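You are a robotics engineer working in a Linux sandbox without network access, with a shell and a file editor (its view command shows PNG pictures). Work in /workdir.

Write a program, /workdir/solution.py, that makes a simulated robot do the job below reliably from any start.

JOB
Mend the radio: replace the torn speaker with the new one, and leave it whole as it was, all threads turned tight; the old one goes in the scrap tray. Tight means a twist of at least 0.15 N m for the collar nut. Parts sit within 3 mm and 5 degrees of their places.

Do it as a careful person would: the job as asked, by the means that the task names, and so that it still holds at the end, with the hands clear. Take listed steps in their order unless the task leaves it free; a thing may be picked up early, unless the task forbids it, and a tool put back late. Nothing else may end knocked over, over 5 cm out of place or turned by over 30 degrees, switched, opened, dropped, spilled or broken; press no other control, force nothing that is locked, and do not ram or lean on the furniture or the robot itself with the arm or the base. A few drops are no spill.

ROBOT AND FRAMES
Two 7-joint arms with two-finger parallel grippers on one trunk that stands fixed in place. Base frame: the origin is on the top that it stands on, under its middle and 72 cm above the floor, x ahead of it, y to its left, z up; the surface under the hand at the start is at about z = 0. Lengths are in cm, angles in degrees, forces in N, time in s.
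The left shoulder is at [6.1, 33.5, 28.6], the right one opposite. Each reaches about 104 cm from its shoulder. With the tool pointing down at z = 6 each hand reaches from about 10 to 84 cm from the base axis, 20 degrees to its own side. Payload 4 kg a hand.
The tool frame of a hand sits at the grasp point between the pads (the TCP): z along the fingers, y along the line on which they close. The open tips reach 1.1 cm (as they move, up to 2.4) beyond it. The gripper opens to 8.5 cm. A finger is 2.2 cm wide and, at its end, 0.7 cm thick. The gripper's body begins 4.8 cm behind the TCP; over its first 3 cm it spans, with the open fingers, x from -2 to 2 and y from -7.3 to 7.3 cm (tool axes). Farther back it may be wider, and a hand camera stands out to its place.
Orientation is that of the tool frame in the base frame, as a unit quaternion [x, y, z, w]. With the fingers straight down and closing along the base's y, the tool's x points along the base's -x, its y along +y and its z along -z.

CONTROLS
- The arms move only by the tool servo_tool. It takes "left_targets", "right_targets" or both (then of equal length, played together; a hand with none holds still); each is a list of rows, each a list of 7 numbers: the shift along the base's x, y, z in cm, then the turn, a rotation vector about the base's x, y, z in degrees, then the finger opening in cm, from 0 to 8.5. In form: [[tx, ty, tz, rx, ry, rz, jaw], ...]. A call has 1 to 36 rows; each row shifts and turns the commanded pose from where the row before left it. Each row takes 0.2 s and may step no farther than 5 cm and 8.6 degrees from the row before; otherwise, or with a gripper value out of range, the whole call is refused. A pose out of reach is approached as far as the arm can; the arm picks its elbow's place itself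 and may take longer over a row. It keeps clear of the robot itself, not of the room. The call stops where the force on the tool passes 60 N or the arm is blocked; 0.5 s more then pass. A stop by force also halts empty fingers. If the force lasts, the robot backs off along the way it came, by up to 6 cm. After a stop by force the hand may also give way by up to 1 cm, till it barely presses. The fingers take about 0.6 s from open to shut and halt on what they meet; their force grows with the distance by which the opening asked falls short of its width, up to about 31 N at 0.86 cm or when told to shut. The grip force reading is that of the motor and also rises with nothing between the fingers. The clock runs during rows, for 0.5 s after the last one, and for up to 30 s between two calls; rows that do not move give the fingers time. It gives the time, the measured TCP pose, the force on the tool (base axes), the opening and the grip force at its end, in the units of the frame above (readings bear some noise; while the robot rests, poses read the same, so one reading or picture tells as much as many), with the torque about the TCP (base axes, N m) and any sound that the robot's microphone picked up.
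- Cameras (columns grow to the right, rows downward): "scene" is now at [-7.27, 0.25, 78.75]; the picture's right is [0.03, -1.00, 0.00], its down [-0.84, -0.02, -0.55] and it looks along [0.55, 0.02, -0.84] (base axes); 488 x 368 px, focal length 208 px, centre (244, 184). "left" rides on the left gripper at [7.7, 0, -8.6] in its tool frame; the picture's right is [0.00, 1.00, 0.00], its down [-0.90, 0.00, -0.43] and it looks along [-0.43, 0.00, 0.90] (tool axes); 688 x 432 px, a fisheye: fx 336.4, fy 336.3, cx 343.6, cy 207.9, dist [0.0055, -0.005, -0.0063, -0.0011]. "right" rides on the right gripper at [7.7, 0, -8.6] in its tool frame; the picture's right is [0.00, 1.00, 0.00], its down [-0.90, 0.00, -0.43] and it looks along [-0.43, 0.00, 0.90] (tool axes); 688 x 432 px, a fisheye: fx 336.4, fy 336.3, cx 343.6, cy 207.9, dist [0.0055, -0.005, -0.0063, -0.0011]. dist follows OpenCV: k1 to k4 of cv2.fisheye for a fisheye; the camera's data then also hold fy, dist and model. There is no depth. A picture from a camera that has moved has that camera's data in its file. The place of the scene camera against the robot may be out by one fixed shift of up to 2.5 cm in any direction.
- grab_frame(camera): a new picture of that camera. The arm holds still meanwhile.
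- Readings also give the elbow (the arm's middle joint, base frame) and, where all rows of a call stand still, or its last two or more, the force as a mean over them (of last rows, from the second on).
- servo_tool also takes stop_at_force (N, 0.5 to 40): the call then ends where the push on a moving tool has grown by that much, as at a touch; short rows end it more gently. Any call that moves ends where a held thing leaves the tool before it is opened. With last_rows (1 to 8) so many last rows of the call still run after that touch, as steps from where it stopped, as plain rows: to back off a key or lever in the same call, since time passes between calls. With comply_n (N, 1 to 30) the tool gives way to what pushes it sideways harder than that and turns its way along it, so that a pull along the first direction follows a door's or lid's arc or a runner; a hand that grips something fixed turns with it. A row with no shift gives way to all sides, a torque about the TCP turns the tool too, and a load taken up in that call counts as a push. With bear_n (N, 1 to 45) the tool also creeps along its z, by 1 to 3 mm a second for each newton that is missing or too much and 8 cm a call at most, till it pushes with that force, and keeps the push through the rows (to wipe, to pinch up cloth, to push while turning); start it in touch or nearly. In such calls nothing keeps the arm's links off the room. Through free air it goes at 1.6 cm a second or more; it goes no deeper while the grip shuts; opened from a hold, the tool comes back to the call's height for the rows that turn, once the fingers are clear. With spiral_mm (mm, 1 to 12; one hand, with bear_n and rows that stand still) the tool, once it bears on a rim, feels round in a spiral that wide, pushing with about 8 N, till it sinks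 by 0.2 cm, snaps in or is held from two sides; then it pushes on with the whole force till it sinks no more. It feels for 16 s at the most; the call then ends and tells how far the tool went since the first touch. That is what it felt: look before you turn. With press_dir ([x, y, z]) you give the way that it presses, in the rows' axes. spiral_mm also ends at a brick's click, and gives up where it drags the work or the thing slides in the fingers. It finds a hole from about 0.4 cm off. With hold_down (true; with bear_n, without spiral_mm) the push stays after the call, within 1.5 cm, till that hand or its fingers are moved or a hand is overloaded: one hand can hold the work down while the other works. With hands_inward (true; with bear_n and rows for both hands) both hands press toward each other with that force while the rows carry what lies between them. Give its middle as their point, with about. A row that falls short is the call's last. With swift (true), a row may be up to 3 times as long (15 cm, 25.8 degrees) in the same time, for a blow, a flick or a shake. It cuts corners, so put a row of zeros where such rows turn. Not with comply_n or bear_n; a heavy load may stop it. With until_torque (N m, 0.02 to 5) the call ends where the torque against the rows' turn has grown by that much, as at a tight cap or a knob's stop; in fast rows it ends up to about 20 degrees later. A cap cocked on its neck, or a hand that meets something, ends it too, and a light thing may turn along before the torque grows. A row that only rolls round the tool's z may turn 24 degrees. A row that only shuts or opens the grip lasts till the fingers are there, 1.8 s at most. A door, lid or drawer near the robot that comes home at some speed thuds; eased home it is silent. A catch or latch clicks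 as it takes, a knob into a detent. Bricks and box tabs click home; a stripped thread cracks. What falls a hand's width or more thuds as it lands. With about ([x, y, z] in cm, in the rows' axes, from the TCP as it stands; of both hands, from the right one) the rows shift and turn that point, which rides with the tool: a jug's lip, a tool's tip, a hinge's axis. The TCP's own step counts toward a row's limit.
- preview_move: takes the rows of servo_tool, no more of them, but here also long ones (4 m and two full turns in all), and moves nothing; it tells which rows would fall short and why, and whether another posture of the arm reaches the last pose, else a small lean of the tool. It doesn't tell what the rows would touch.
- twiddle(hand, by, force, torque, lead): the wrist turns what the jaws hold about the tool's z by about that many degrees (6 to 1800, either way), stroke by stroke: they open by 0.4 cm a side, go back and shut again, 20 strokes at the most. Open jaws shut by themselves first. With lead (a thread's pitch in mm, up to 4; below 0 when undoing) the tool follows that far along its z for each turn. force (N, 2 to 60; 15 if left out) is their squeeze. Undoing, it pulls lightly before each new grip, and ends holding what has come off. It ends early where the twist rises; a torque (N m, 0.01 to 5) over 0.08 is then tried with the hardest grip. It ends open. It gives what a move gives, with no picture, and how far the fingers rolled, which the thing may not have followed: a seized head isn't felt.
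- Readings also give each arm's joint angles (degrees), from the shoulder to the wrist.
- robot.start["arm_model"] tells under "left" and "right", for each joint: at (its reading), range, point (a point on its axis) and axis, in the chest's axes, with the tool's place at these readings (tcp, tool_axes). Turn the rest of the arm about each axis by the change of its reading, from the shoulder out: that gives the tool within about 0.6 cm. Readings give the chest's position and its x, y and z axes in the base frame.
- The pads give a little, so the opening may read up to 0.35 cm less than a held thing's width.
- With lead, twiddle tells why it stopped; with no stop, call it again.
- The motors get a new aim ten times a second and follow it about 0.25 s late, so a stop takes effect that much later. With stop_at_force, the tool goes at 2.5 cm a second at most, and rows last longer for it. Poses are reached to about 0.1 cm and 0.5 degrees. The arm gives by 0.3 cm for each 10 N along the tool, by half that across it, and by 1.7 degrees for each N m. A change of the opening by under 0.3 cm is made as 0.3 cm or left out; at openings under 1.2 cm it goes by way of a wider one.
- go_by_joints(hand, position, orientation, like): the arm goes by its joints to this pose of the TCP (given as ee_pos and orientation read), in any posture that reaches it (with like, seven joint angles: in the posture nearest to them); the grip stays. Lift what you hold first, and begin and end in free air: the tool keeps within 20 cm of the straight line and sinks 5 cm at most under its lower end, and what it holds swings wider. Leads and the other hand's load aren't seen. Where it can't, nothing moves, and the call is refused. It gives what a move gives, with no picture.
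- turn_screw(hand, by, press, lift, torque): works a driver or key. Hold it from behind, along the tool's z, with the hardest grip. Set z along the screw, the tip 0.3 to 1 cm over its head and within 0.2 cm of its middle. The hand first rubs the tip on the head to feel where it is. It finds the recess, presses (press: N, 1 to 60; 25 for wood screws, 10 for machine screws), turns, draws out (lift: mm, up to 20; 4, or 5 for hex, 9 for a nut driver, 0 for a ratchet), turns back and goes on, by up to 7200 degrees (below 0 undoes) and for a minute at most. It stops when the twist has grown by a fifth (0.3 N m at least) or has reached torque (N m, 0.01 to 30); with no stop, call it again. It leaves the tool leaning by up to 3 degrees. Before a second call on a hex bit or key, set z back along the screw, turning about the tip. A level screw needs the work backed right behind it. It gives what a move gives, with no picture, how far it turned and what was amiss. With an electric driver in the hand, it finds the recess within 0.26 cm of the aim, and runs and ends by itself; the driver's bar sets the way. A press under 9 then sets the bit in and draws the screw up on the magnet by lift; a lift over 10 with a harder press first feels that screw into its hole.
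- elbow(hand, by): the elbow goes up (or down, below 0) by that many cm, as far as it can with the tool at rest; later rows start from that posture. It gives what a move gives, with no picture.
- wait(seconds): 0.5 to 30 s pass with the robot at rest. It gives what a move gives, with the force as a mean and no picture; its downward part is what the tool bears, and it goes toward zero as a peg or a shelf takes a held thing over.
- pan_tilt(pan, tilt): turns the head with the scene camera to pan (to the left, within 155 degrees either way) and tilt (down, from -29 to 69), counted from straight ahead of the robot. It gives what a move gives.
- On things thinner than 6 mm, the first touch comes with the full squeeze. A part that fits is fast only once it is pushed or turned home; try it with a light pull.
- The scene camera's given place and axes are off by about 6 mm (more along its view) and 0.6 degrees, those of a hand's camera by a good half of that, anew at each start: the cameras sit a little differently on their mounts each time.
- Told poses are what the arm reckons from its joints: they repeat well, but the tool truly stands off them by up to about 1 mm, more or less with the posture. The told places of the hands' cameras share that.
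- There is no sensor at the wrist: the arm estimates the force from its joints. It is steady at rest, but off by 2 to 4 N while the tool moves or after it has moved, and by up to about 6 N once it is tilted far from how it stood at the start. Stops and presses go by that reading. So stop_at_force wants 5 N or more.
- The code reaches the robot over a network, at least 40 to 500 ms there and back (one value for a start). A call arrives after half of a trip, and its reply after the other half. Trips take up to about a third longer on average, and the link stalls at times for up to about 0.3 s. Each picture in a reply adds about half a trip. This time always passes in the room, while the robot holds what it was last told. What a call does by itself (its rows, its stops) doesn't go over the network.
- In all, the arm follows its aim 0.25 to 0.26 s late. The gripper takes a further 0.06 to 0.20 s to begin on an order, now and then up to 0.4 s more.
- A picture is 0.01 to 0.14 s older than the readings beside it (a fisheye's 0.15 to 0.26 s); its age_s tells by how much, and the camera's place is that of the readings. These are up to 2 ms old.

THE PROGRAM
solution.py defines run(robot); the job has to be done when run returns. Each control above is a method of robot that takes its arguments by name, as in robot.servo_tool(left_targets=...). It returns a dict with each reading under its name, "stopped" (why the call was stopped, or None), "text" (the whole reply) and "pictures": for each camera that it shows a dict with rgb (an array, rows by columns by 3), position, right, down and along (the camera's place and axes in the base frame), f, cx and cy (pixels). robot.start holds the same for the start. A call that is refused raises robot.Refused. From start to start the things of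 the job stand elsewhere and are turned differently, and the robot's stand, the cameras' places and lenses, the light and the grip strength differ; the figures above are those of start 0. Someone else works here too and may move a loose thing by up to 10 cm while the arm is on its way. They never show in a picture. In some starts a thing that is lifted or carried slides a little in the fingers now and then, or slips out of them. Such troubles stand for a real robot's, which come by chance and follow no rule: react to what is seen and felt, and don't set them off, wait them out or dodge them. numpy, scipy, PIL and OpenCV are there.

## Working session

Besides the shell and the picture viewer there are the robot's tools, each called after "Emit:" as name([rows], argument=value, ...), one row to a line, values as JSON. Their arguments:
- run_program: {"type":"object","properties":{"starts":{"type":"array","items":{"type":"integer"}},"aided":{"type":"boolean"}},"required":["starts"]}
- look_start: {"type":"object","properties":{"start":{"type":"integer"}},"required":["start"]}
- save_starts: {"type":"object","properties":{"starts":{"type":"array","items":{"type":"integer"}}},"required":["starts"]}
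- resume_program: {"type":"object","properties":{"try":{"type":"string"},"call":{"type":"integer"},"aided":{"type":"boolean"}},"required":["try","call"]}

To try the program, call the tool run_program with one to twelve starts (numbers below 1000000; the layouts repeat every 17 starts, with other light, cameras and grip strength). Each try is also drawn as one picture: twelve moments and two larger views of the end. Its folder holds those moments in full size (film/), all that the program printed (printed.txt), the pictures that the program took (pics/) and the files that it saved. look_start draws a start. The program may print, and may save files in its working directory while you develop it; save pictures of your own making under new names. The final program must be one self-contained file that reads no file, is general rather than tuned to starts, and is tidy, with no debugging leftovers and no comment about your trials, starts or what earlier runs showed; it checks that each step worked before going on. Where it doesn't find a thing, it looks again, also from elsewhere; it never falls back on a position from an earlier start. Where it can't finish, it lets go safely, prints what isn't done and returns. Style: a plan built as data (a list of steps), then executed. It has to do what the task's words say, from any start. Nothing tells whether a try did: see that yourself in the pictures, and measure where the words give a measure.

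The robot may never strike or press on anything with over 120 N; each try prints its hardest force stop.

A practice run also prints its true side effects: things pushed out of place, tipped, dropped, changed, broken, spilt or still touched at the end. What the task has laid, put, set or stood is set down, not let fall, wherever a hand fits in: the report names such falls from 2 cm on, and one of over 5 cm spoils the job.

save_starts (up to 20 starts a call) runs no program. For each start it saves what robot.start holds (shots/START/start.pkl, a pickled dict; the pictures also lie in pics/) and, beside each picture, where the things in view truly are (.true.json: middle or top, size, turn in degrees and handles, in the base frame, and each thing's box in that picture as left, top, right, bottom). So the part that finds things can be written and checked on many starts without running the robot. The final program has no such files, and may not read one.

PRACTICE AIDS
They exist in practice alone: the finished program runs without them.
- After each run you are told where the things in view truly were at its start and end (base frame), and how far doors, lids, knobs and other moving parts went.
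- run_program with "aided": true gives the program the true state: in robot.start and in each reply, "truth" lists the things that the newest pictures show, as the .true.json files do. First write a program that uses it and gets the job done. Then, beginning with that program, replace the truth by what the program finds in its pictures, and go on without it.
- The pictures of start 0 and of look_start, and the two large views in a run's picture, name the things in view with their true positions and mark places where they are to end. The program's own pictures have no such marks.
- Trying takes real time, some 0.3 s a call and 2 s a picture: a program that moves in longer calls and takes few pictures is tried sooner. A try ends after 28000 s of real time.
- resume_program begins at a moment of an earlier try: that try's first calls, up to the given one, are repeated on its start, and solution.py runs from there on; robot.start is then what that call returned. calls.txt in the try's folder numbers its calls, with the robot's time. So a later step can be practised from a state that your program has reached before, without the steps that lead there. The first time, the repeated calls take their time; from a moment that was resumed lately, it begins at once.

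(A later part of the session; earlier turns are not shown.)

```bash
cd /workdir && sed -n 1,330p src/c_job.py
```

```text
# ---------------------------------------------------------------- the things and the room they take

RADIO_HEIGHT, RIM, SHAFT_TOP = 5.0, -0.4, 2.8
TRAY_HEIGHT, TRAY_FLOOR = 2.8, 0.4
THREAD_PITCH, THREAD_TURN, STROKE = 0.1, 2160, 240


def walls(x, y, top):
    """Blocks round a rectangle; a block is [x, y, half length, half width, radius, top] in a thing's frame."""
    return [(x, 0, 0, y, 0.15, top), (-x, 0, 0, y, 0.15, top), (0, y, x, 0, 0.15, top), (0, -y, x, 0, 0.15, top)]


FRONT_BLOCKS = np.array([(0, 0, 5.3, 9, 0, 0), (0, -1.2, 4, 0.9, 0, 1.4)])
TRAY_BLOCKS = np.array([*walls(5.4, 5.7, 0), (0, 0, 5.4, 5.7, 0, TRAY_FLOOR - TRAY_HEIGHT)])
CASE_BLOCKS = np.array([*walls(5.15, 8.85, RIM), (0, 0, 5, 9, 0, -4.6), (0, 4, 0, 0, 1.7, -3.3),
                        (0, -4.5, 5, 4.3, 0, -2.9), *[(x, -5.6, 0, 0, 0.45, SHAFT_TOP) for x in (-2.6, 2.6)],
                        *[(x, -5.6, 0, 0, 0.9, -0.8) for x in (-2.6, 2.6)]])


def relief(places, things, floor, margin=0.0):
    """The greatest height within `margin` of each place, of a floor with things, each a pose and its blocks."""
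    heights = np.full(places.shape[:-1], float(floor))
    for pose, blocks in things:
        local = ((places - pose[:3]) @ turn(pose[YAW]).as_matrix())[..., None, :2]
        distance = np.linalg.norm(np.maximum(0, abs(local - blocks[:, :2]) - blocks[:, 2:4]), axis=-1)
        heights = np.maximum(heights, np.where(distance <= blocks[:, 4] + margin, pose[Z] + blocks[:, 5], floor).max(-1))
    return heights


class Part:
    """A part of the radio. `grip` is the TCP's place in its frame, `width` the opening there; `seat` and `parking`
    are in the frame of the radio's front. `fixing` is "push" or "thread" for what sits on a shaft."""

    def __init__(self, name, looks, body, width, grip, seat, parking, fixing=None, side="right", seated=True):
        self.name, self.looks, self.body, self.width, self.fixing, self.side = name, looks, body, width, fixing, side
        self.grip, self.seat, self.parking = np.array(grip, float), np.array(seat, float), np.array([*parking, 0.0])
        self.height = body.height if body else 0.8
        self.blocks = np.array([(0, 0, 0, 0, body.radius, 0)]) if body else FRONT_BLOCKS
        self.seated, self.fallen, self.pose = seated, False, None

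    def ground(self, places, yaw, things, floor, margin):
        """The greatest height under the part and within `margin` of it, at each of the places."""
        _, _, length, width, radius, _ = self.blocks[0]
        footprint = turn(yaw).apply(grid(np.zeros(3), 1, 0.25) * [length, width, 0])
        return relief(places[:, None] + np.unique(footprint, axis=0), things, floor, radius + margin).max(1)


def radio_parts():
    parts = [Part("front", [FRONT], None, 1.8, (0, -1.2, 2.6), (0, 0, 0), (-13.5, 6)),
             Part("ring", [RING], RING_BODY, 5.8, (0, 0, 1.1), (0, 4, -0.6), (7.5, -16.5)),
             Part("torn speaker", [TORN_SPEAKER], SPEAKER_BODY, 5.0, (0, 0, 1.0), (0, 4, -1.1), (-11, -26)),
             Part("new speaker", [NEW_SPEAKER], SPEAKER_BODY, 5.0, (0, 0, 1.0), (0, 4, -1.1), (0, 17),
                  side="left", seated=False)]
    for which, x, knob, nut in (("near", -2.6, (-11.5, -7), (-11.5, -14)), ("far", 2.6, (0, -15.5), (-6, -18))):
        parts += [Part(f"{which} knob", [KNOB], KNOB_BODY, 2.25, (0, 0, 0.85), (x, -5.6, 3.3), knob, "push"),
                  Part(f"{which} nut", [NUT_TOP, NUT_SIDE], NUT_BODY, 2.55, (0, 0, 1.45), (x, -5.6, 1.2), nut, "thread")]
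    return {part.name: part for part in parts}


def grips_from_above(points, yaws, things, floor):
    """Ways to pinch a cloud of points with the fingers down, as (merit, TCP, yaw, width, opening)."""
    middle, bottom, top = points.mean(0), points[:, Z].min(), points[:, Z].max()
    finger = [(0.0, 0.35, 0.5, (-0.75, 0, 0.75)), (3.7, 1.2, 1.3, (-0.3, 0.3)), (6.0, 2.0, 2.0, (0,))]
    for yaw in yaws:
        rotation = turn(yaw)
        local = rotation.inv().apply(points - middle * [1, 1, 0])
        for along in np.arange(-1.6, 1.7, 0.4):
            for tip in np.arange(max(bottom + 0.2, top - 4.5), top - 0.3, 0.25):
                held = local[(abs(local[:, X] - along) < HALF_FINGER) & (local[:, Z] > tip)]
                if len(held) < 6 or np.ptp(held[:, Y]) < 0.8:
                    continue
                one, other = (held[side * held[:, Y] > (side * held[:, Y]).max() - 0.1].mean(0) for side in (-1, 1))
                width, contact = np.ptp(held[:, Y]), (one + other) / 2
                merit = (min(one[Z] - tip, other[Z] - tip, 0.8) - 2.5 * np.linalg.norm((one - other)[[X, Z]]) / width
                         - 0.4 * abs(contact[X] - along) - 0.2 * apart(contact, (0, 0)) - 0.05 * (top - tip))
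                centre = middle * [1, 1, 0] + rotation.apply([along, contact[Y], tip])
                for room, cost in ((1.4, 0.0), (0.7, 0.2)):
                    clear = all(relief(centre + rotation.apply([(x, side * ((width + room) / 2 + out), 0)
                                                                for x in xs for side in (-1, 1)]),
                                       things, floor, margin).max() < tip + height - 0.15
                                for height, out, margin, xs in finger)
                    if clear:
                        yield merit - cost, centre + fingertip(width) * UP, yaw, width, width + room
                        break


# ---------------------------------------------------------------- the job

STANDPOINTS = [(5, 0), (6, -14), (-2, -9), (-2, 9), (6, 14)]


class Job:
    def __init__(self, robot):
        readings = dict(robot.start)
        self.left = Arm(robot, readings, "left", (6.1, 33.5), (-190, -10), (38, 50, 26), (42, 44, -100),
                        [(43, 32), (48, 18), (33, 36), (33, 18), (43, 48)])
        self.right = Arm(robot, readings, "right", (6.1, -33.5), (-165, 75), (38, -14, 25), (31, -9, -70),
                         [(43, 14), (43, -6), (33, 14), (33, -6), (40, 24)])
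        self.parts = radio_parts()
        self.front = self.parts["front"]
        self.radio = self.tray = self.empty_tray = None
        self.holding, self.bumps, self.tried_yaws = False, [], []

    @property
    def mat(self):
        return self.radio[Z] - RADIO_HEIGHT

    @property
    def travel(self):
        """A height of the TCP at which empty fingers pass over everything."""
        return 20.0 if self.radio is None else self.radio[Z] + 7.5

    def seat_of(self, part):
        return np.r_[point_of(self.radio, part.seat), self.radio[3:]]

    def pose_of(self, part):
        return self.seat_of(part) if part.seated else part.pose

    def hand_yaw(self, part, pose):
        """The yaw for the hand at a part; at round parts it is one that suits the flats of knobs and nuts."""
        return self.radio[YAW] - 15 if part.body else pose[YAW]

    def things(self, without=None):
        """The pose and the blocks of everything whose place is known."""
        things = [(self.radio, CASE_BLOCKS), (self.tray, TRAY_BLOCKS), *self.bumps]
        things += [(self.pose_of(part), part.blocks) for part in self.parts.values() if part is not without]
        return [thing for thing in things if thing[0] is not None]

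    def use(self, side):
        """The arm of that side, with the other one out of its way unless it steadies the radio."""
        arm, other = (self.left, self.right) if side == "left" else (self.right, self.left)
        if not self.holding and np.linalg.norm(other.position - other.rest) > 3:
            self.retire(other)
        return arm

    def retire(self, arm):
        arm.rise(self.travel + 2)
        arm.go(arm.rest, angles=[min(0, arm.yaw_range[1] - 20)], jaw=OPEN)

    # ------------------------------------------------------------ looking

    def look_at(self, arm, point, height, yaw=0.0, ahead=3.5):
        yaw = np.clip(yaw, *arm.yaw_range)
        place = arm.within_reach(np.asarray(point)[:2] + turn(yaw).apply([ahead, 0, 0])[:2])
        arm.rise(self.travel)
        arm.go([*place, height], angles=[yaw], jaw=OPEN, still=1, exact=False)
        return arm.look()

    def search(self, arm, what, sighting, first=()):
        """Look from one lookout after another until `sighting` gives a pose."""
        for spot in [*first, *arm.lookouts]:
            pose = sighting(self.look_at(arm, spot, 26, ahead=0), np.array(spot[:2], float))
            if pose is not None:
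                return pose
        raise Mishap(f"the {what} is nowhere to be seen")

    def find_radio(self, arm):
        """Measure the radio's pose from close by, following it if it has been moved; gives the last view."""
        look, drop = (FRONT, np.zeros(6)) if self.front.seated else (CASE, np.r_[RIM * UP, 0, 0, 0])

        def sighting(view, centre, radius=20):
            return best(detect(view, look, np.r_[centre[:2], (self.radio + drop)[2:]], radius, range(-40, 41, 10)), 0.45)

        for _ in range(4):
            view = self.look_at(arm, point_of(self.radio, [0, -3 if self.holding else 0, 0]), self.radio[Z] + 10,
                                self.radio[YAW])
            pose = best([fit(view, look, self.radio + drop, [X, Y, YAW])], 0.55)
            if pose is None:
                pose = sighting(view, self.radio, 12)
            if pose is None:
                pose = self.search(arm, "radio", sighting)
            moved, self.radio = apart(pose, self.radio), pose - drop
            if moved < 1.5:
                return view
        raise Mishap("the radio doesn't stay put")

    def find_tray(self, arm):
        """Measure the tray's pose; gives the colours of its floor from a standpoint that goes with it."""
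        def sighting(view, spot):
            fits = detect(view, TRAY, np.r_[spot, self.mat + TRAY_HEIGHT, 0, 0, 0], 22, range(0, 180, 10), keep=6)
            return best([found for found in fits if apart(found[0], self.radio) > 11], 0.4)

        self.tray = self.search(arm, "scrap tray", sighting, [] if self.tray is None else [self.tray])
        view = self.look_at(arm, self.tray, 20)
        floor = grid(self.tray[:3] + (TRAY_FLOOR - TRAY_HEIGHT) * UP, 4.4, 0.2)
        return sample(view.colours, view.project(floor[apart(floor, self.tray) < 4.35])[None])[0]

    def tray_is_filled(self, arm):
        change = self.find_tray(arm) - self.empty_tray
        return np.mean(abs(change - np.median(change, axis=0)).max(1) > 0.15) > 0.1

    def sight(self, view, part, centre, radius):
        """The part's pose in a picture, if it stands upright on the mat there."""
        guess = np.r_[centre[:2], self.mat + part.height, (self.radio if part.body else part.pose)[YAW], 0, 0]
        fits = [found for look in part.looks
                for found in detect(view, look, guess, radius, range(-40, 41, 10) if look.angular else (0,))]
        things = self.things(without=part)
        return best([(pose, share) for pose, share in fits if relief(pose[:3], things, self.mat, 0.5) == self.mat], 0.6)

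    def find(self, arm, part):
        """Measure from close by where a part stands on the mat, following it if it has been moved."""
        for _ in range(4):
            pose = self.sight(self.look_at(arm, part.pose, self.travel), part, part.pose, 12)
            if pose is None:
                pose = self.sight(self.look_at(arm, part.pose, 26, ahead=0), part, part.pose, 14)
            if pose is None:
                break
            moved, part.pose = apart(pose, part.pose), pose
            if moved < 2.5:
                return
        part.fallen = True
        raise Mishap(f"the {part.name} doesn't stand where it was")

    # ------------------------------------------------------------ getting ready

    def get_ready(self):
        """Bring the left wrist into the middle of its range."""
        self.left.go([42, 42, 33])
        self.left.call("go_by_joints", hand="left", position=[42, 42, 31], like=[0, 15, 15, 90, -5, 75, -115],
                       orientation=[float(q) for q in (turn(-45) * DOWN).as_quat()])

    def measure_radio(self):
        """Find the radio, feel its height, and calibrate both hand cameras on its grille."""
        arm = self.use("right")
        self.radio = self.search(arm, "radio", lambda view, spot: best(
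            detect(view, FRONT, np.r_[spot, RADIO_HEIGHT, 0, 0, 0], 22, range(0, 360, 10), [X, Y, Z, YAW]), 0.5))
        self.radio[YAW] = wrap(self.radio[YAW])
        spot = point_of(self.radio, [0, 4.5, fingertip(SHUT)])
        arm.go([*spot[:2], self.travel], spot + 1.6 * UP, jaw=SHUT)
        felt = arm.feel(spot - 1.6 * UP, step=0.2)
        self.radio[Z] = arm.position[Z] - fingertip(SHUT)
        arm.rise(self.travel)
        if not felt:
            raise Mishap("the radio's front wasn't felt")
        self.calibrate(arm, [((3, -7), 11, 25), ((0, 5), 11, -60), ((-3, -3), 9.5, -150)])
        self.calibrate(self.use("left"), [((3, 7), 11, -15), ((0, -3), 11, -95), ((-3, 3), 9.5, -180)])

    def calibrate(self, arm, stations):
        views = [self.look_at(arm, point_of(self.radio, [*spot, 0]), self.radio[Z] + height, self.radio[YAW] + yaw, 0)
                 for spot, height, yaw in stations]
        result = calibrate(views, self.radio)
        if result is None:
            raise Mishap("the pictures of the radio disagree")
        arm.mount, self.radio = result

    def look_for(self, part):
        part.pose = self.search(self.use(part.side), part.name, lambda view, spot: self.sight(view, part, spot, 22))

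    def look_for_tray(self):
        self.empty_tray = self.find_tray(self.use("right"))

    # ------------------------------------------------------------ steadying the radio

    def steady_radio(self, wanted):
        """Press on the grille with the left fingertips, leaning away from the right hand, or stop doing so."""
        if self.holding and not wanted:
            self.holding = False
            self.retire(self.left)
        if wanted and not self.holding:
            arm = self.use("left")
            self.find_radio(arm)
            angles = [self.radio[YAW] - 90, -40]
            tip = point_of(self.radio, [0, 4, 0]) + fingertip(SHUT) * turn(*angles).apply(UP)
            arm.go([*tip[:2], self.travel], tip + 1.4 * UP, angles=angles, jaw=SHUT)
            arm.play(np.zeros((3, 6)), bear_n=28, press_dir=[0, 0, -1], hold_down=True)
            if arm.read("ft_force")[Z] < 15 or abs(arm.position[Z] - tip[Z] - 0.7) > 0.5:
                self.retire(arm)
                raise Mishap("the left hand doesn't bear on the radio")
            self.holding = True

    # ------------------------------------------------------------ grasping, carrying, setting down

    def grasp(self, arm, part, point, angles, width, opening=None, tolerance=0.3):
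        """Bring the open fingers down round a part, with care, and shut them on it."""
        hover = point + 2.4 * turn(*angles).apply(UP)
        arm.rise(self.travel)
        arm.go([*hover[:2], max(self.travel, hover[Z] + 1)], angles=angles, jaw=opening or width + 1.2)
        blocked = arm.feel(hover + 0.5 * UP, force=12, step=0.5)
        if not blocked:
            arm.align(hover, angles)
            blocked = arm.feel(point, force=9, step=0.5) and np.linalg.norm(arm.position - point) > 0.35
        if blocked:
            part.fallen = not part.seated
            raise Mishap(f"the fingers ran into something at the {part.name}")
        arm.go(point, angles=angles)
        arm.grip(SHUT)
        if abs(arm.gap - width) > tolerance or arm.gap < 0.5:
            raise Mishap(f"the fingers missed the {part.name}")

    def carry(self, arm, spot, yaw):
        """Carry the load to above a spot, just high enough to clear what is in its way."""
        part = arm.load
        way = np.linspace(arm.position, [*spot[:2], arm.position[Z]], 2 + int(apart(arm.position, spot) / 1.5))
        ground = part.ground(way - turn(yaw).apply(part.grip), yaw, self.things(without=part), self.mat + 1.5, 2.5)
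        way[:, Z] = ground + 0.9 + arm.hang
        arm.rise(way[0, Z], step=1.0)
        arm.go(*way[1:], angles=[yaw], step=3.0, still=1)

    def set_down(self, arm, spot, floor, yaw):
        """Carry the load to a spot, lower it until it stands, and let go."""
        part = arm.load
        point = np.r_[spot[:2] + turn(yaw).apply(part.grip)[:2], floor + arm.hang]
        self.carry(arm, point, yaw)
        arm.feel(point - 1.6 * UP)
        if arm.position[Z] > point[Z] + 1.0 and not part.fallen:
            self.bumps.append((np.r_[spot[:2], arm.position[Z] - arm.hang, 0], np.array([(0, 0, 0, 0, 1.5, 0)])))
            raise Mishap(f"the spot for the {part.name} is taken")
        part.pose = np.r_[spot[:2], floor + part.height, yaw, 0, 0]
        arm.grip(max(arm.gap + 1.0, arm.ajar))
        arm.rise(self.travel)

    def free_spot(self, part, wish):
        """The spot on the mat nearest to the wish that has room for the part and the fingers."""
        spots = grid([*wish[:2], self.mat], 9, 1.0)
        taken = part.ground(spots, self.radio[YAW], self.things(without=part), self.mat, 1.8) > self.mat
        return spots[np.argmin(apart(spots, wish) + 100 * taken)]

    def park(self, arm):
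        part = arm.load
        spot = self.free_spot(part, point_of(self.radio, part.parking))
        self.set_down(arm, spot, self.mat, self.hand_yaw(part, self.radio))

    def take(self, arm, part):
        """Get a part into the fingers, from its seat or from the mat."""
        if part.seated:
            self.find_radio(arm)
        else:
            self.find(arm, part)
```

```bash
cd /workdir && sed -n 331,800p src/c_job.py
```

```text
        pose = self.pose_of(part)
        if part.seated and part.fixing == "thread":
            self.unscrew(arm, part)
        else:
            self.grasp(arm, part, point_of(pose, part.grip), [self.hand_yaw(part, pose)], part.width)
        from_seat = part.seated
        arm.hold(part, part.height + part.grip[Z])
        if from_seat:
            arm.go(arm.position + 1.2 * UP, step=0.3)

    # ------------------------------------------------------------ taking the radio apart

    def take_off(self, part):
        if part.seated:
            self.steady_radio(part.fixing is not None)
        arm = self.use(part.side)
        self.take(arm, part)
        self.park(arm)
        self.find(arm, part)

    def scrap(self, part):
        self.steady_radio(False)
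        arm = self.use(part.side)
        if self.tray_is_filled(arm) and not part.seated:
            return
        self.take(arm, part)
        self.set_down(arm, self.tray, self.mat + TRAY_FLOOR, self.hand_yaw(part, self.tray))
        if not self.tray_is_filled(arm):
            raise Mishap(f"the {part.name} isn't in the tray")

    def is_fast(self, arm):
        """Whether what the fingers hold stays down under a light pull."""
        start = arm.position
        arm.play([[0, 0, 0.2, 0, 0, 0]] * 2)
        fast = arm.position[Z] - start[Z] < 0.24
        arm.play([[0, 0, -0.4, 0, 0, 0]])
        return fast

    def regrip(self, arm, part, point, yaw):
        """Let go of a nut that is on its shaft, turn the hand to a new yaw and grip again."""
        arm.set_jaw(part.width + 1.0)
        part.seated = True
        count = int(np.ceil(abs(yaw - arm.angles[0]) / 24)) or 1
        arm.play([np.zeros(6), *[[0, 0, 0, 0, 0, (yaw - arm.angles[0]) / count]] * count])
        arm.go(point, angles=[yaw])
        arm.grip(SHUT)
        if abs(arm.gap - part.width) > 0.3:
            raise Mishap(f"the fingers missed the {part.name}")

    def unscrew(self, arm, part):
        point, yaw = point_of(self.seat_of(part), part.grip), self.radio[YAW] - 165
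        self.grasp(arm, part, point, [yaw], part.width)
        for turned in range(STROKE, THREAD_TURN + 5 * STROKE, STROKE):
            arm.roll(STROKE, rise=THREAD_PITCH * STROKE / 360)
            if turned > THREAD_TURN and not self.is_fast(arm):
                return
            self.regrip(arm, part, point + UP * THREAD_PITCH * min(turned, THREAD_TURN) / 360, yaw)
        raise Mishap(f"the {part.name} doesn't come off")

    # ------------------------------------------------------------ putting it together

    def put_on(self, part):
        self.steady_radio(part.fixing is not None)
        arm = self.use(part.side)
        self.find_radio(arm)
        self.take(arm, part)
        seat = self.seat_of(part)
        point, yaw = point_of(seat, part.grip), self.hand_yaw(part, seat)
        self.carry(arm, point, yaw)
        if part.fixing == "thread":
            self.screw_on(arm, part, point, yaw)
        else:
            shift, twist = self.offset_in_hand(arm, part)
            (self.push_on if part.fixing else self.lower_in)(arm, part, point - shift, yaw - twist)
        part.seated = True
        arm.grip(max(arm.gap, part.width + 1.2))
        self.check_seated(arm, part)

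    def offset_in_hand(self, arm, part):
        """How far the part is shifted and turned from where the fingers should hold it."""
        look = part.looks[0]
        expected = np.r_[arm.position - turn(*arm.angles).apply(part.grip), arm.angles]
        pose, share = fit(arm.look(), look, expected, [X, Y] + [YAW] * look.angular)
        if share < 0.1 or apart(pose, expected) > 0.3:
            raise Mishap(f"the {part.name} has slid in the fingers")
        return point_of(pose, part.grip) - arm.position, (pose - expected)[YAW]

    def lower_in(self, arm, part, point, yaw):
        """Lower a part that lies loose in its seat."""
        arm.align(point + UP * (1.4 if part.body else 3.6), [yaw])
        arm.feel(point - 0.7 * UP, step=0.25)
        if arm.position[Z] > point[Z] + 0.22:
            arm.play(np.zeros((2, 6)), bear_n=8, spiral_mm=3)
        if not -0.4 < arm.position[Z] - point[Z] < 0.22:
            raise Mishap(f"the {part.name} doesn't come to rest in its seat")

    def push_on(self, arm, part, point, yaw):
        """Push a knob on its shaft until it snaps home."""
        arm.align(point + 1.8 * UP, [yaw])
        arm.feel(point - 0.3 * UP, force=10)
        for _ in range(3):
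            on_rim = {"spiral_mm": 2} if arm.position[Z] > point[Z] + 0.7 else {}
            if "snap" not in str(arm.readings.get("heard")):
                arm.play(np.zeros((6, 6)), bear_n=20, **on_rim)
        if "snap" not in str(arm.readings.get("heard")):
            raise Mishap(f"the {part.name} doesn't go home")

    def screw_on(self, arm, part, point, yaw):
        """Set a nut on its thread, run it down and tighten it."""
        start = point + UP * THREAD_PITCH * THREAD_TURN / 360
        arm.align(start + 2.6 * UP, [yaw])
        arm.feel(start - 0.3 * UP)
        if arm.position[Z] > start[Z] + 1.2:
            arm.play(np.zeros((2, 6)), bear_n=8, spiral_mm=4)
            arm.feel(start - 0.3 * UP)
        if arm.position[Z] > start[Z] + 1.2:
            raise Mishap(f"the {part.name} doesn't go over its shaft")
        yaw = self.radio[YAW] + 75
        for _ in range(4):
            self.regrip(arm, part, start, yaw)
            arm.roll(-STROKE, bear_n=6)
            if self.is_fast(arm):
                break
        else:
            arm.hold(part, part.height + part.grip[Z])
            raise Mishap(f"the {part.name} doesn't catch its thread")
        for turned in range(STROKE, THREAD_TURN, STROKE):
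            self.regrip(arm, part, start - UP * THREAD_PITCH * turned / 360, yaw)
            stroke = min(STROKE, THREAD_TURN - 60 - turned)
            arm.roll(-stroke, rise=-THREAD_PITCH * stroke / 360)
        self.regrip(arm, part, point, yaw)
        self.tighten(arm, part)

    def tighten(self, arm, part):
        """Turn a nut until its twist has twice risen to a torque well above the 0.15 N m that count as tight."""
        stops = 0
        for torque in (0.27, 0.27, 0.24, 0.2, 0.2):
            stopped = arm.call("twiddle", hand=arm.side, by=240, force=20, torque=torque, lead=10 * THREAD_PITCH)
            stops += "rose to the torque" in str(stopped)
            if stops == 2:
                return
        if not stops:
            raise Mishap(f"the {part.name} doesn't get tight")

    def check_seated(self, arm, part):
        view, seat = self.find_radio(arm), self.seat_of(part)
        pose = best([fit(view, look, seat, [X, Y]) for look in part.looks], 0.0)

    def clear_hands(self):
        self.steady_radio(False)
        for arm in (self.left, self.right):
            self.retire(arm)

    # ------------------------------------------------------------ after a mishap

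    def free_hands(self):
        """Put down what a hand still holds, and open a hand that is shut for nothing."""
        for arm in (self.right, self.left):
            if arm.load:
                self.park(arm)
            elif arm.jaw == SHUT and not (arm is self.left and self.holding):
                arm.grip(arm.ajar)

    def recover(self, part):
        """Find a fallen part, however it lies, and stand it upright on the mat."""
        self.steady_radio(False)
        arm = self.use(part.side)
        if part is self.front:
            self.fetch_front(arm)
        elif part is self.parts["torn speaker"] and self.tray_is_filled(arm):
            part.pose = self.tray
        else:
            self.stand_up(arm, part)
        part.fallen, self.tried_yaws = False, []

    def fetch_front(self, arm):
        """Take the front by its dial, with the hand tilted as the front lies, and park it."""
        front, plate = self.front, self.radio[Z]
        rests = [(self.mat + front.height, 0, 0), (plate, 0, 0)]
        rests += [(z, side * pitch, side * roll) for side in (-1, 1) for z, pitch, roll in (
            (plate + 1.2, 0, 13), (plate + 1.2, 22, 0), (plate - 1.8, 0, 18), (plate - 1.8, 30, 0), (plate - 1, 55, 0))]

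        def sighting(view, spot):
            return best([found for z, pitch, roll in rests for found in detect(
                view, FRONT, np.r_[spot, z, self.radio[YAW], pitch, roll], 14, range(-60, 61, 10), range(6), 2)], 0.45)

        pose = self.search(arm, front.name, sighting, [front.pose])
        front.pose = best([fit(self.look_at(arm, pose, plate + 13, pose[YAW]), FRONT, pose, range(6), rough=True)], 0.4)
        if front.pose is None:
            front.pose = pose
        yaw, pitch, roll = front.pose[3:]
        self.grasp(arm, front, point_of(front.pose, front.grip), [yaw, np.clip(pitch, -32, 62), roll], front.width)
        level = front.height + front.grip[Z]
        arm.hold(front, level)
        arm.go([*arm.position[:2], plate + SHAFT_TOP + 2 + level], step=0.5)
        arm.go(arm.position + UP, angles=[yaw])
        self.park(arm)

    def stand_up(self, arm, part):
        """Get a round part upright on a free spot of the mat; it is tipped on the arm's bench if need be."""
        for _ in range(7):
            part.pose = self.search(arm, part.name, lambda view, spot: self.locate(arm, part, view, spot), [part.pose])
            lean, toward = lean_of(part.pose)
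            on_mat = abs(point_of(part.pose, part.body.points)[:, Z].min() - self.mat) < 0.01
            askew = abs(wrap(toward - arm.bench[2], 180)) if 5 < lean < 175 else 0
            if on_mat and lean < 5 and apart(self.free_spot(part, part.pose), part.pose) < 0.1:
                return
            if on_mat and lean > 5 and apart(part.pose, arm.bench) < 6 and askew < 14:
                self.tip(arm, part)
            else:
                self.fetch(arm, part)
        raise Mishap(f"the {part.name} doesn't stand up")

    def is_vacant(self, part, places):
        """Whether the places are clear of the tray, the dial and the other parts that could be taken for this one."""
        others = [(self.pose_of(other), other.blocks[-1:]) for other in self.parts.values()
                  if other is not part and (other.body in (None, part.body) or not other.seated)]
        return relief(places, [*others, (self.tray, TRAY_BLOCKS)], -np.inf, 0.3) == -np.inf

    def locate(self, arm, part, view, spot):
        """The pose of a fallen part that the view shows; each likely place is checked from close by."""
        places = grid([*spot, 0], 22, 0.4)
        places[:, Z] = relief(places, self.things(without=part), self.mat) + part.height / 2
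        places = patches(view, part.body, places[self.is_vacant(part, places)], part.pose)
        standing = self.sight(view, part, spot, 22)
        if standing is not None:
            places = [standing[:3] - UP * part.height / 2, *(place for place in places if apart(place, standing) > 2)]
        return next((pose for pose in (self.examine(arm, part, place) for place in places) if pose is not None), None)

    def examine(self, arm, part, place):
        """The pose in which the part lies at about that place, or None if something else is there."""
        body = part.body
        views = [self.look_at(arm, place[:2] + offset, self.travel, ahead=0) for offset in STANDPOINTS]
        standing = self.sight(views[0], part, place, 2) if body.cap else None
        if standing is not None:
            return standing
        pose, misfit = fit_body(views, body, place)
        middle = point_of(pose, -UP * body.height / 2)
        if misfit > body.tolerance or not self.is_vacant(part, middle):
            return None
        resting, resting_misfit = fit_body(views, body, middle, relief(middle, self.things(without=part), self.mat))
        return resting if resting_misfit < misfit + 0.18 else pose

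    def fetch(self, arm, part):
        """Move a fallen part as it lies to the bench, turned so that the hand can tip it there."""
        points, (_, toward), bench_yaw = point_of(part.pose, part.body.points), lean_of(part.pose), arm.bench[2]
        yaws = bench_yaw + wrap(toward - bench_yaw + np.arange(0, 180, 15), 180)
        grips = grips_from_above(points, yaws, self.things(without=part), min(self.mat, points[:, Z].min()))
        grip = max(grips, default=None, key=lambda grip: grip[0] - 0.3 * sum(
            abs(wrap(grip[2] - tried, 180)) < 20 for tried in self.tried_yaws))
        if grip is None:
            raise GiveUp(f"the {part.name} lies where the fingers don't fit")
        _, point, yaw, width, opening = grip
        self.tried_yaws.append(yaw)
        self.grasp(arm, part, point, [yaw], width, opening, tolerance=0.4 * part.body.radius + 0.1)
        arm.hold(part, point[Z] - points[:, Z].min())
        arm.go(arm.position + 1.2 * UP, step=0.3)
        self.set_down(arm, self.free_spot(part, arm.bench), self.mat, bench_yaw + wrap(yaw - toward, 180))

    def tip(self, arm, part):
        """Turn a part on the bench toward upright, by a good quarter turn at most, about the line of the grip."""
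        lean, toward = lean_of(part.pose)
        yaw = arm.bench[2] + (wrap(toward - arm.bench[2], 180) if lean < 175 else 0)
        by = -lean if lean < 175 and abs(wrap(toward - yaw)) < 90 else min(lean, 94)
        first = abs(by) / 6 - by / 2
        start, end = turn(yaw, first), turn(yaw, first + by)
        points, new_up = point_of(part.pose, part.body.points), (start * end.inv()).apply(UP)
        tip = point_of(part.pose, part.body.waist) - 0.8 * start.apply(UP)
        for up, pitch, gap in ((UP, first, 0.12), (new_up, first + by, 0.05)):
            tip += up * max(0, (points @ up).min() + HALF_FINGER * abs(np.sin(np.radians(pitch))) + gap - tip @ up)
        point = tip + fingertip(part.width) * start.apply(UP)
        self.grasp(arm, part, point, [yaw, first], part.width, tolerance=0.4)
        arm.hold(part, point @ new_up - (points @ new_up).min())
        place = np.r_[point[:2] + (end.apply(UP) - start.apply(UP))[:2] * np.linalg.norm(point - tip), self.mat + arm.hang]
        arm.rise(point[Z] + 3, step=1.0)
        arm.go(place + 3 * UP, angles=[yaw, first + by])
        arm.go(place + UP, angles=[yaw, first + by], step=1.0)
        arm.feel(place - 0.6 * UP, step=0.2)
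        arm.grip(arm.ajar)

    # ------------------------------------------------------------ working through the plan

    def perform(self, action, *names):
        """Do one step of the plan; after a mishap, put things right and try again."""
        for _ in range(ATTEMPTS):
            try:
                self.free_hands()
                for part in self.parts.values():
                    if part.fallen:
                        self.recover(part)
                return getattr(self, action)(*(self.parts[name] for name in names))
            except Mishap as mishap:
                print(f"{describe(action, *names)}: {mishap}")
        raise GiveUp("too many mishaps in one step")

    def put_down_here(self):
        for arm in (self.right, self.left):
            if arm.load:
                arm.feel([*arm.position[:2], self.mat + arm.hang - 1.5])
                arm.grip(OPEN)

    def let_go(self):
        """Leave things as safe as can be, whatever goes wrong on the way."""
        for action in (self.free_hands, self.put_down_here, self.clear_hands):
            try:
                action()
            except Mishap as mishap:
                print(f"letting go: {mishap}")


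ATTEMPTS = 8
PLAN = [
    ("get_ready",),
    ("measure_radio",),
    ("look_for", "new speaker"),
    ("look_for_tray",),
    ("take_off", "near knob"),
    ("take_off", "far knob"),
    ("take_off", "near nut"),
    ("take_off", "far nut"),
    ("take_off", "front"),
    ("take_off", "ring"),
    ("scrap", "torn speaker"),
    ("put_on", "new speaker"),
    ("put_on", "ring"),
    ("put_on", "front"),
    ("put_on", "near nut"),
    ("put_on", "far nut"),
    ("put_on", "near knob"),
    ("put_on", "far knob"),
    ("clear_hands",),
]


def describe(action, *names):
    return " ".join([action.replace("_", " "), *names])


def run(robot):
    job = Job(robot)
    for number, step in enumerate(PLAN):
        try:
            job.perform(*step)
        except GiveUp as reason:
            job.let_go()
            print(f"Stopped: {reason}. Not done: {'; '.join(describe(*step) for step in PLAN[number:])}.")
            return
    print("The radio is mended.")
```

```bash
cd /workdir && cat dev/body.py && cat dev/eb.py && cat dev/t11.py && cat dev/samples.py && cat dev/x5.py && cat src/z_dev.py
```

```text
class Body:
    """A round part however it lies: its section as corners (radius, depth below the top), and the bounds of its tints.

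    Tints are the logs of red over green, of green over blue, and of green over the mat's green.
    Within `cap` of the axis, the top face has another tint. Points are counted from the middle of the part.
    """

    def __init__(self, section, least, most, cap=0.0):
        self.least, self.most, self.cap = least, most, cap
        self.radius, self.height = np.max(section, axis=0)
        corners = np.array(section) * [1, -1] + [0, self.height / 2]
        self.sides = list(zip(corners, np.roll(corners, -1, axis=0)))
        self.waist = UP * corners[corners[:, 0] == self.radius, 1].mean()
        self.points = np.vstack([circle(*corner, count=24)[:, :3] for start, end in self.sides
                                 for corner in np.linspace(start, end, 2 + int(apart(start, end) / 0.7))[1:]])
        solid = cv2.fillPoly(np.zeros((999, 999), np.uint8), [np.int32(100 * corners + 499)], 1)
        self.solid = cv2.erode(solid, np.ones((5, 5)))

    @lru_cache(None)
    def features(self, angle):
        """What shows from that angle off the axis, as rows [point, direction of its edge or 0, has the tint or not]."""
        eye, rows = turn(0, angle).apply(UP), []
        for start, end in self.sides:
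            middle, (outward, upward) = (start + end) / 2, end - start
            if start[0] > 0:
                ring = circle(*start, count=int(50 * start[0] / self.radius))
                rows.append(np.c_[ring[:, :3], np.cross(UP, ring[:, 3:6]), ring[:, 6]])
            if middle[0] > 0 and apart(start, end) > 0.35:
                tint = -1 if middle[0] < self.cap and middle[1] == self.height / 2 else 1
                rows.append(circle(*middle, wall=tint, count=12) * [1, 1, 1, 0, 0, 0, 1])
            for side in (-1, 1) if abs(outward * eye[Z]) < abs(upward * eye[X]) else ():
                plane = np.array([turn(side * np.degrees(np.arccos(outward * eye[Z] / (upward * eye[X])))).apply([1, 0, 0]), UP])
                limb = line(start, end, count=int(8 * apart(start, end) / self.radius))
                rows.append(np.c_[limb[:, :2] @ plane, limb[:, [4, 3]] * [-1, 1] @ plane, limb[:, 6]])
        rows = np.vstack(rows)
        rays = rows[:, None, :3] + np.arange(0.1, 2 * self.radius, 0.1)[:, None] * eye
        cells = np.clip(np.int32(100 * np.stack([rays[..., Z], apart(rays, (0, 0))]) + 499), 0, 998)
        return rows[~self.solid[tuple(cells)].any(1) & (abs(rows[:, 3:6] @ eye) < 0.9)]


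MAT_TINTS = (-0.28, 0.02, 0.0)
KNOB_BODY = Body([(0, 0), (0.83, 0), (1.14, 0.1), (1.14, 1.9), (0.35, 1.9), (0.35, 1), (0, 1)],
                 (-0.15, -0.2, -9), (0.2, 0.25, -0.25), cap=0.8)
NUT_BODY = Body([(0.58, 0), (1.28, 0), (1.28, 0.8), (0.95, 0.8), (0.95, 1.2), (0.58, 1.2)],
                (-0.5, 0.4, -9), (0.45, 9, 9))
RING_BODY = Body([(2.15, 0), (2.9, 0), (2.9, 1), (2.55, 1), (2.55, 0.5), (2.15, 0.5)], (-9, -9, -9), (0, -0.2, 9))
SPEAKER_BODY = Body([(0, 0), (2.27, 0), (2.5, 0), (2.5, 1), (1.3, 1.7), (1.3, 2.9), (0, 2.9)],
                    (-0.16, -0.2, -9), (0.28, 0.45, 9))


def cube(across, up):
    return np.mgrid[-across:across + 1, -across:across + 1, -up:up + 1].reshape(3, -1).T


def evidence(view, body):
    """For each pixel: the doubled direction of an edge there, long if the edge is clear, and the body's tint or not."""
    dx, dy = (cv2.Sobel(view.colours, cv2.CV_32F, order, 1 - order, scale=1 / 8) for order in (1, 0))
    strength = (dx * dx + dy * dy).mean(2) + 0.03 ** 2
    return np.dstack([(dy * dy - dx * dx).mean(2) / strength, -2 * (dx * dy).mean(2) / strength, view.mask(body)])


def agreement(view, layers, body, middle, axis, shifts):
    """How well each of the body's features shows in a view's evidence, for each shift; and which of them are edges."""
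    ray = (view.eye - middle) / np.linalg.norm(view.eye - middle)
    side = np.cross(axis, ray) / np.linalg.norm(np.cross(axis, ray))
    frame = np.array([np.cross(side, axis), side, axis])
    rows = body.features(2 * round(np.degrees(np.arccos(axis @ ray)) / 2))
    points, is_edge = middle + rows[:, :3] @ frame, rows[:, 6] == 0
    pixels = view.project(points)
    doubled = 2 * np.arctan2(*(view.project(points + 0.01 * rows[:, 3:6] @ frame) - pixels).T[::-1])
    weights = np.float32([np.cos(doubled) * is_edge, np.sin(doubled) * is_edge, rows[:, 6]])
    seen = sample(layers, pixels + (view.project(middle + shifts) - view.project(middle))[:, None])
    return np.einsum("spc,cp->sp", seen, weights), rows[:, 6]


def fit_body(views, body, place):
    """The middle and the axis of the body near a place, and the share of its edges that the best three views show."""
    evidences = [evidence(view, body) for view in views]
    count = np.arange(100)
    axes = Rotation.from_euler("ZY", np.c_[2.4 * count, np.arccos(0.99 - count / 50)]).apply(UP)
    guesses, shifts, step, spread = [(place, axis) for axis in axes], cube(8, 4), 0.1 + 0.13 * body.radius, 0.3

    def best_near(middle, axes):
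        results = []
        for axis in axes:
            found = [agreement(view, layers, body, middle, axis, step * shifts) for view, layers in zip(views, blurred)]
            scores = sum(seen @ np.where(tints, TW, 1.0) - chance * (tints == 0).sum() - TW*0.5 * tints.sum() for seen, tints in found)
            shares = sorted(seen[scores.argmax(), tints == 0].mean() for seen, tints in found)
            results.append((scores.max(), middle + step * shifts[scores.argmax()], axis, shares[::-1]))
        return max(results, key=lambda result: result[0])

    for level, keep in enumerate(KEEP):
        blurred = [cv2.GaussianBlur(layers, (0, 0), max(0.7, BL * step * view.pixels_per_cm(place)))
                   for view, layers in zip(views, evidences)]
        chance = min(0.3, C0 + 0.07 * level)
        nudges = Rotation.from_rotvec(spread * np.vstack([np.zeros(3), np.eye(3), -np.eye(3)])[:7 if level else 1])
        results = sorted((best_near(middle, nudges.apply(axis)) for middle, axis in guesses), key=lambda r: -r[0])
        if level==3: riv=results
        guesses = []
        for _, middle, axis, _ in results:
            if len(guesses) < keep and not any(axis @ other > np.cos(1.5 * spread) and np.linalg.norm(middle - at) < 3 * step for at, other in guesses):
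                guesses.append((middle, axis))
        if level == 1:
            guesses += [(middle, -axis) for middle, axis in guesses[:4]]
        shifts, step, spread = cube(2, 2), step / SHR, spread / SHR
    return results[0],riv
import sys,time,pickle,os; sys.path.insert(0,'/workdir/dev')
from ds import *
from functools import lru_cache
exec(open('/workdir/src/a_vision.py').read())
TW=float(os.environ.get('TW',1)); C0=float(os.environ.get('C0',0.1))
KEEP=eval(os.environ.get('KEEP','(20,10,8,5,3,2,1)')); BL=float(os.environ.get('BL',0.6)); SHR=float(os.environ.get('SHR',1.45))
HARD='024/21:545 024/21:577 024/20:54 020:2 020:9 024/20:189 020:30 020:43 020:3 020:19 024/20:879 020:1 020:23 024/21:739'.split()
exec(open('/workdir/dev/body.py').read())
np.set_printoptions(precision=2,suppress=True,linewidth=200)
SH=dict(knob=KNOB_BODY,nut=NUT_BODY,ring=RING_BODY,speaker=SPEAKER_BODY)
def one(s):
    V=[View(load(f),s['mount']) for f in s['files']]; V=[v for v in V if v.shows(s['place'])]
    if len(V)<3: return None
    body=SH[s['kind']]; t0=time.time(); (sc,c,ax,per),riv=fit_body(V,body,s['place']); lean=np.degrees(np.arccos(ax[2]))
    rv=[x/riv[0][0] for x,_,a,_ in riv if a@riv[0][2]<0.7][:1]
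    ok='' if s['true'] is None else ('ok ' if abs(lean-s['tilt'])<12 and np.linalg.norm(c-s['true'])<0.4 else 'BAD')
    return dict(kind=s['kind'],ok=ok or 'neg',m3=np.mean(per[:3]),rv=(rv or [0])[0],t=time.time()-t0,lean=lean,txt=f"{s['kind']} {ok or 'neg'} {s['tag']} true {s['tilt']} fit {lean:.0f} {c-s['true'] if ok else c} m3 {np.mean(per[:3]):.2f} rival {(rv or [0])[0]:.2f}")
if __name__=='__main__':
    from multiprocessing import Pool
    S=[s for s in pickle.load(open('/workdir/dev/samples.pkl','rb')) if eval(sys.argv[1])]
    with Pool(2) as p: R=[r for r in p.map(one,S) if r]
    if len(sys.argv)>2: print(' | '.join(r['txt'].split()[2]+' '+r['ok']+' %.0f %.2f r%.2f'%(r['lean'],r['m3'],r['rv']) for r in R),np.mean([r['t'] for r in R]).round(1)); sys.exit()
    for k in SH:
        G=[r for r in R if r['kind']==k and r['ok']=='ok ']; N=sorted([r for r in R if r['kind']==k and r['ok']=='neg'],key=lambda r:-r['m3'])
        print(k,len(G),'ok; lowest',np.sort([r['m3'] for r in G])[:6],'rivals',np.sort([r['rv'] for r in G])[-6:],'time',np.mean([r['t'] for r in G]).round(1))
        for r in [r for r in R if r['kind']==k and r['ok']=='BAD']+N[:4]: print('  ',r['txt'])
import sys; sys.path.insert(0,'/workdir/dev')
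exec(open('/workdir/dev/eb.py').read().split("if __name__")[0])
def tile(v,body,c,ax,S=200):
    cc=v.project(c); h=(body.radius*1.6+0.3)*336/np.linalg.norm(v.eye-c); k=S/(2*h)
    im=cv2.warpAffine(np.ascontiguousarray(v.picture['rgb'][:,:,::-1]),np.array([[-k,0,S/2+k*cc[0]],[0,-k,S/2+k*cc[1]]]),(S,S),flags=cv2.INTER_CUBIC)
    ray=(v.eye-c)/np.linalg.norm(v.eye-c); side=np.cross(ax,ray); side/=np.linalg.norm(side); F=np.array([np.cross(side,ax),side,ax]); R=body.features(2*round(np.degrees(np.arccos(ax@ray))/2))
    for u,t in zip(v.project(c+R[:,:3]@F),R[:,6]): cv2.circle(im,tuple(np.round(S/2-k*(u-cc)).astype(int).tolist()),1,(0,255,0) if t==0 else (255,0,0),-1)
    return im
T=[]
for s in pickle.load(open('/workdir/dev/samples.pkl','rb')):
    if s['tag'] in sys.argv[1:]:
        V=[View(load(f),s['mount']) for f in s['files']]; body=SH[s['kind']]
        for pl in (s['true'],s['place']):
            (sc,c,ax,per),riv=fit_body(V,body,pl); print(s['tag'],sc,c-s['true'],ax,np.array(per))
            T.append(np.hstack([tile(v,body,c,ax) for v in (V+V)[:5]]))
cv2.imwrite('m1.png',np.vstack(T))
"""all examine sets with the truth"""
import sys,pickle; sys.path.insert(0,'/workdir/dev')
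from ds import *
from t4 import state
from t5 import sets23
def nums(l): return [float(x) for x in re.findall(r'-?\d+\.?\d*(?:e-?\d+)?',l)]
def from_runs(glb):
    for run in sorted(glob.glob(glb)):
        P=pics(run); cur=None; sets=[]; n=0; T=[]; cands=[]
        for l in open(run+'/log.txt'):
            m=re.match(r'\s+# (\d+)',l)
            if m: n=int(m.group(1))
            if re.match(r'> (fetch|tip) |DROP',l) or 'slipped' in l: T=[]
            if 'TRUE' in l: T.append(l)
            if '= patches' in l: cands=[np.array(nums(x)) for x in re.findall(r'array\(\[([^\]]*)\]',l)]
            if l.startswith('> examine'): cur=dict(name=l[10:].strip(),calls=[],at=[],T=T,cands=cands,tag=run.split('/')[-1].replace('_start','/')+f':{n}'); sets.append(cur)
            if cur is not None and m and len(cur['calls'])<5:
                if 'PIC' in l: cur['calls'].append(n); cur['at'].append(last)
                else: last=np.array(nums(l.split('->')[1])[:3])
        for s in sets:
            if len(s['calls'])<5: continue
            files=[P[c] for c in s['calls']]; st=state(run,s['calls'][0]); kind=s['name'].split()[-1]
            xy=(s['at'][2]+s['at'][3])[:2]/2+[2,0]; place=min(s['cands'],key=lambda c:np.linalg.norm(c[:2]-xy),default=np.r_[xy,2.5])
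            if np.linalg.norm(place[:2]-xy)>2.5: place=np.r_[xy,2.5]
            C=[nums(l) for l in s['T'] if NAME.get(kind,s['name']) in l]; C=[c for c in C if np.linalg.norm(c[:2]-place[:2])<(3.5 if kind=='speaker' else 2)]
            yield dict(tag=s['tag'],kind=kind,files=files,mount=np.array(st['mounts']['left' not in files[0]]),place=place,true=np.array(C[-1][:3]) if C else None,tilt=C[-1][4] if C else None,radio=np.array(st['radio']),closed=st['parts']['front'][1])
def old():
    for i,d in enumerate(drops()):
        t=d['true']; kind=d['name'].split()[-1]
        if t and kind!='front': yield dict(tag=f'020:{i}',kind=kind,files=d['files'],mount=np.array(d['state']['mounts'][d['side']=='right']),place=np.array(t['centre'])+np.random.default_rng(i).normal(0,0.4,3),true=np.array(t['centre']),tilt=t['tilt'],radio=np.array(d['state']['radio']),closed=d['state']['closed'])
    TR={('20',147):((39.4,11.3,8.7),0),('20',282):((31.1,-9,2.2),0),('21',65):((39.5,11.3,8.7),0),('22',74):((40,3.3,2.4),90),('22',96):((31,-9.3,2.4),90)}
    for run,calls,files,c,st in sets23():
        t=TR.get((run[-2:],calls[0]),(None,None))
        yield dict(tag=f'023/{run[-2:]}:{calls[0]}',kind='knob',files=files,mount=np.array(st['mounts'][1]),place=c,true=t[0] and np.array(t[0]),tilt=t[1],radio=np.array(st['radio']),closed=True)
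if __name__=='__main__':
    S=list(old())+list(from_runs('runs/02[4-9]_start*'))+list(from_runs('runs/0[3-9]?_start*'))
    pickle.dump(S,open('/workdir/dev/samples.pkl','wb'))
    import collections; print(collections.Counter((s['kind'],s['true'] is not None) for s in S))

# ---- practice: let parts go at random during carries
_rng=None; _done=set()
_carry=Job.carry
def _drop(self,arm,spot,yaw):
    part=arm.load; key=(part.name,_S['step'])
    if key in _done or part.fallen or _rng.random()>_P or not _WANT(part): _done.add(key); return _carry(self,arm,spot,yaw)
    _done.add(key)
    f=_rng.random(); mid=arm.position+(np.r_[spot[:2],0]-arm.position)*[f,f,0]
    _carry(self,arm,mid,arm.angles[0])
    tilt=_rng.choice([0,1,1])*(part.body is not None)
    if tilt:
        try: arm.go(arm.position+1.2*UP,angles=[arm.angles[0],_rng.uniform(-30,35),_rng.uniform(-30,30)])
        except Mishap: pass
    a=arm.ajar; arm.grip(part.width+2.0); arm.ajar=a
    _log('DROP',part.name,_S['step'],round(f,2),tilt,arm.position)
    arm.rise(arm.position[Z]+1.5)
    part.fallen,part.pose=True,np.r_[arm.position,arm.angles]
    raise Mishap('dropped')
Job.carry=_drop
_WANT=lambda part: True
_P=0.6
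_perform=Job.perform
def _perf(self,*a):
    _S['step']=a[0]; return _perform(self,*a)
Job.perform=_perf
_print0=_print
def _print(*a):
    if 'dropped' not in str(a): _print0(*[str(x)[:140] for x in a])
_run2=run
def run(robot):
    global _rng
    _rng=np.random.default_rng(int(robot.start['pictures']['scene']['rgb'].sum()))
    _run2(robot)


# ==== DEV LOGGING ====
import traceback as _tb
_LOG=open('log.txt','w'); _S={'n':0,'t':0,'truth':{}}
np.set_printoptions(precision=2,suppress=True,linewidth=250)
def _log(*a): _LOG.write(' '.join(str(x) for x in a)+'\n'); _LOG.flush()
_print=print
def print(*a): _log('PRINT',*a); _print(f"[{_S['n']}@{_S['t']:.0f}]",*a)
_WATCH=('knob','nut','front','case','speaker','ring','tray')
class _Proxy:
    def __init__(s,r): s._r=r; s.start=r.start; s.Refused=r.Refused
    def __getattr__(s,name):
        f=getattr(s._r,name)
        def g(**k):
            _S['n']+=1
            try: r=f(**k)
            except Exception as e: _log('  #',_S['n'],name,'REFUSED',e); raise
            if 't' in r: _S['t']=r['t']
            if name=='grab_frame':
                _log('  #',_S['n'],'PIC',k['camera'])
                for t in r.get('truth',[]):
                    if 'centre' in t and any(w in t['name'] for w in _WATCH):
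                        key=(t['name'],tuple(t['centre']),t.get('yaw'),t.get('tilt'))
                        if key not in _S['truth']: _S['truth'][key]=1; _log('        TRUE',*key)
                return r
            h='left' if 'left_targets' in k or k.get('hand')=='left' else 'right'
            rows=k.get(h+'_targets',[]); e=(Rotation.from_quat(r[h+'_orientation'])*DOWN.inv()).as_euler('ZYX',degrees=True)
            _log('  #',_S['n'],f"{r['t']:.0f}",h[0],name[:5],len(rows),np.round(np.sum(rows,0)[[0,1,2,5]],2) if rows else '',{a:b for a,b in k.items() if 'targets' not in a and a not in('orientation','like')} or '','->',r[h+'_ee_pos'],np.round(e,1),'F',r[h+'_ft_force'],'Tz',r[h+'_ft_torque'][2],'gap',r[h+'_finger_gap'],r[h+'_gripper_force'],'J7',r[h+'_joint angles'][6],('HEARD '+str(r['heard'])) if r.get('heard') else '',('STOP '+r['stopped'][:110]) if r['stopped'] else '')
            return r
        return g
def _wrap(owner,name,show=False):
    f=owner[name] if isinstance(owner,dict) else getattr(owner,name)
    def g(*a,**k):
        tag=[getattr(x,'name',x if isinstance(x,str) else '') for x in a]+[n for x in a for n,v in globals().items() if isinstance(x,Look) and v is x]
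        if not show: _log('>',name,*[t for t in tag if t])
        _S['d']=_S.get('d',0)+show
        try: r=f(*a,**k)
        finally: _S['d']-=show
        if show and _S['d']==0: _log('      =',name,*[t for t in tag if t],(sorted(r,key=lambda x:-x[1])[:2] if name=='detect' else r))
        return r
    if isinstance(owner,dict): owner[name]=g
    else: setattr(owner,name,g)
for _n in ('fit','detect','calibrate','fit_body','patches'): _wrap(globals(),_n,True)
for _n,_f in list(vars(Job).items()):
    if callable(_f) and not _n.startswith('_') and _n in _TRACE: _wrap(Job,_n)
import json as _json
def _dump(job):
    L=lambda v: None if v is None else np.round(v,3).tolist()
    return _json.dumps(dict(radio=L(job.radio),tray=L(job.tray),holding=job.holding,mounts=[L(job.left.mount),L(job.right.mount)],jaws=[job.left.jaw,job.right.jaw],ajar=[job.left.ajar,job.right.ajar],parts={n:(L(p.pose),p.seated,p.fallen) for n,p in job.parts.items()}))
def _restore(job,d):
    A=lambda v: None if v is None else np.array(v,float)
    job.radio,job.tray,job.holding=A(d['radio']),A(d['tray']),d['holding']
    job.left.mount,job.right.mount=map(A,d['mounts']); job.left.jaw,job.right.jaw=d['jaws']; job.left.ajar,job.right.ajar=d['ajar']
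    for n,(v,s,f) in d['parts'].items(): p=job.parts[n]; p.pose,p.seated,p.fallen=A(v),s,f
_ST=open('states.txt','w')
def _step(name):
    f=getattr(Job,name)
    def g(job,*a):
        _ST.write(f"{_S['n']}|{name}|{'|'.join(x.name for x in a if isinstance(x,Part))}|{_dump(job)}\n"); _ST.flush()
        return f(job,*a)
    setattr(Job,name,g)
for _n in {p[0] for p in PLAN}|{'recover','locate','fetch','tip'}: _step(_n)
_run=run
def run(robot):
    try: _run(_Proxy(robot))
    except Exception: _log(_tb.format_exc()); _print(_tb.format_exc()[-600:])
```

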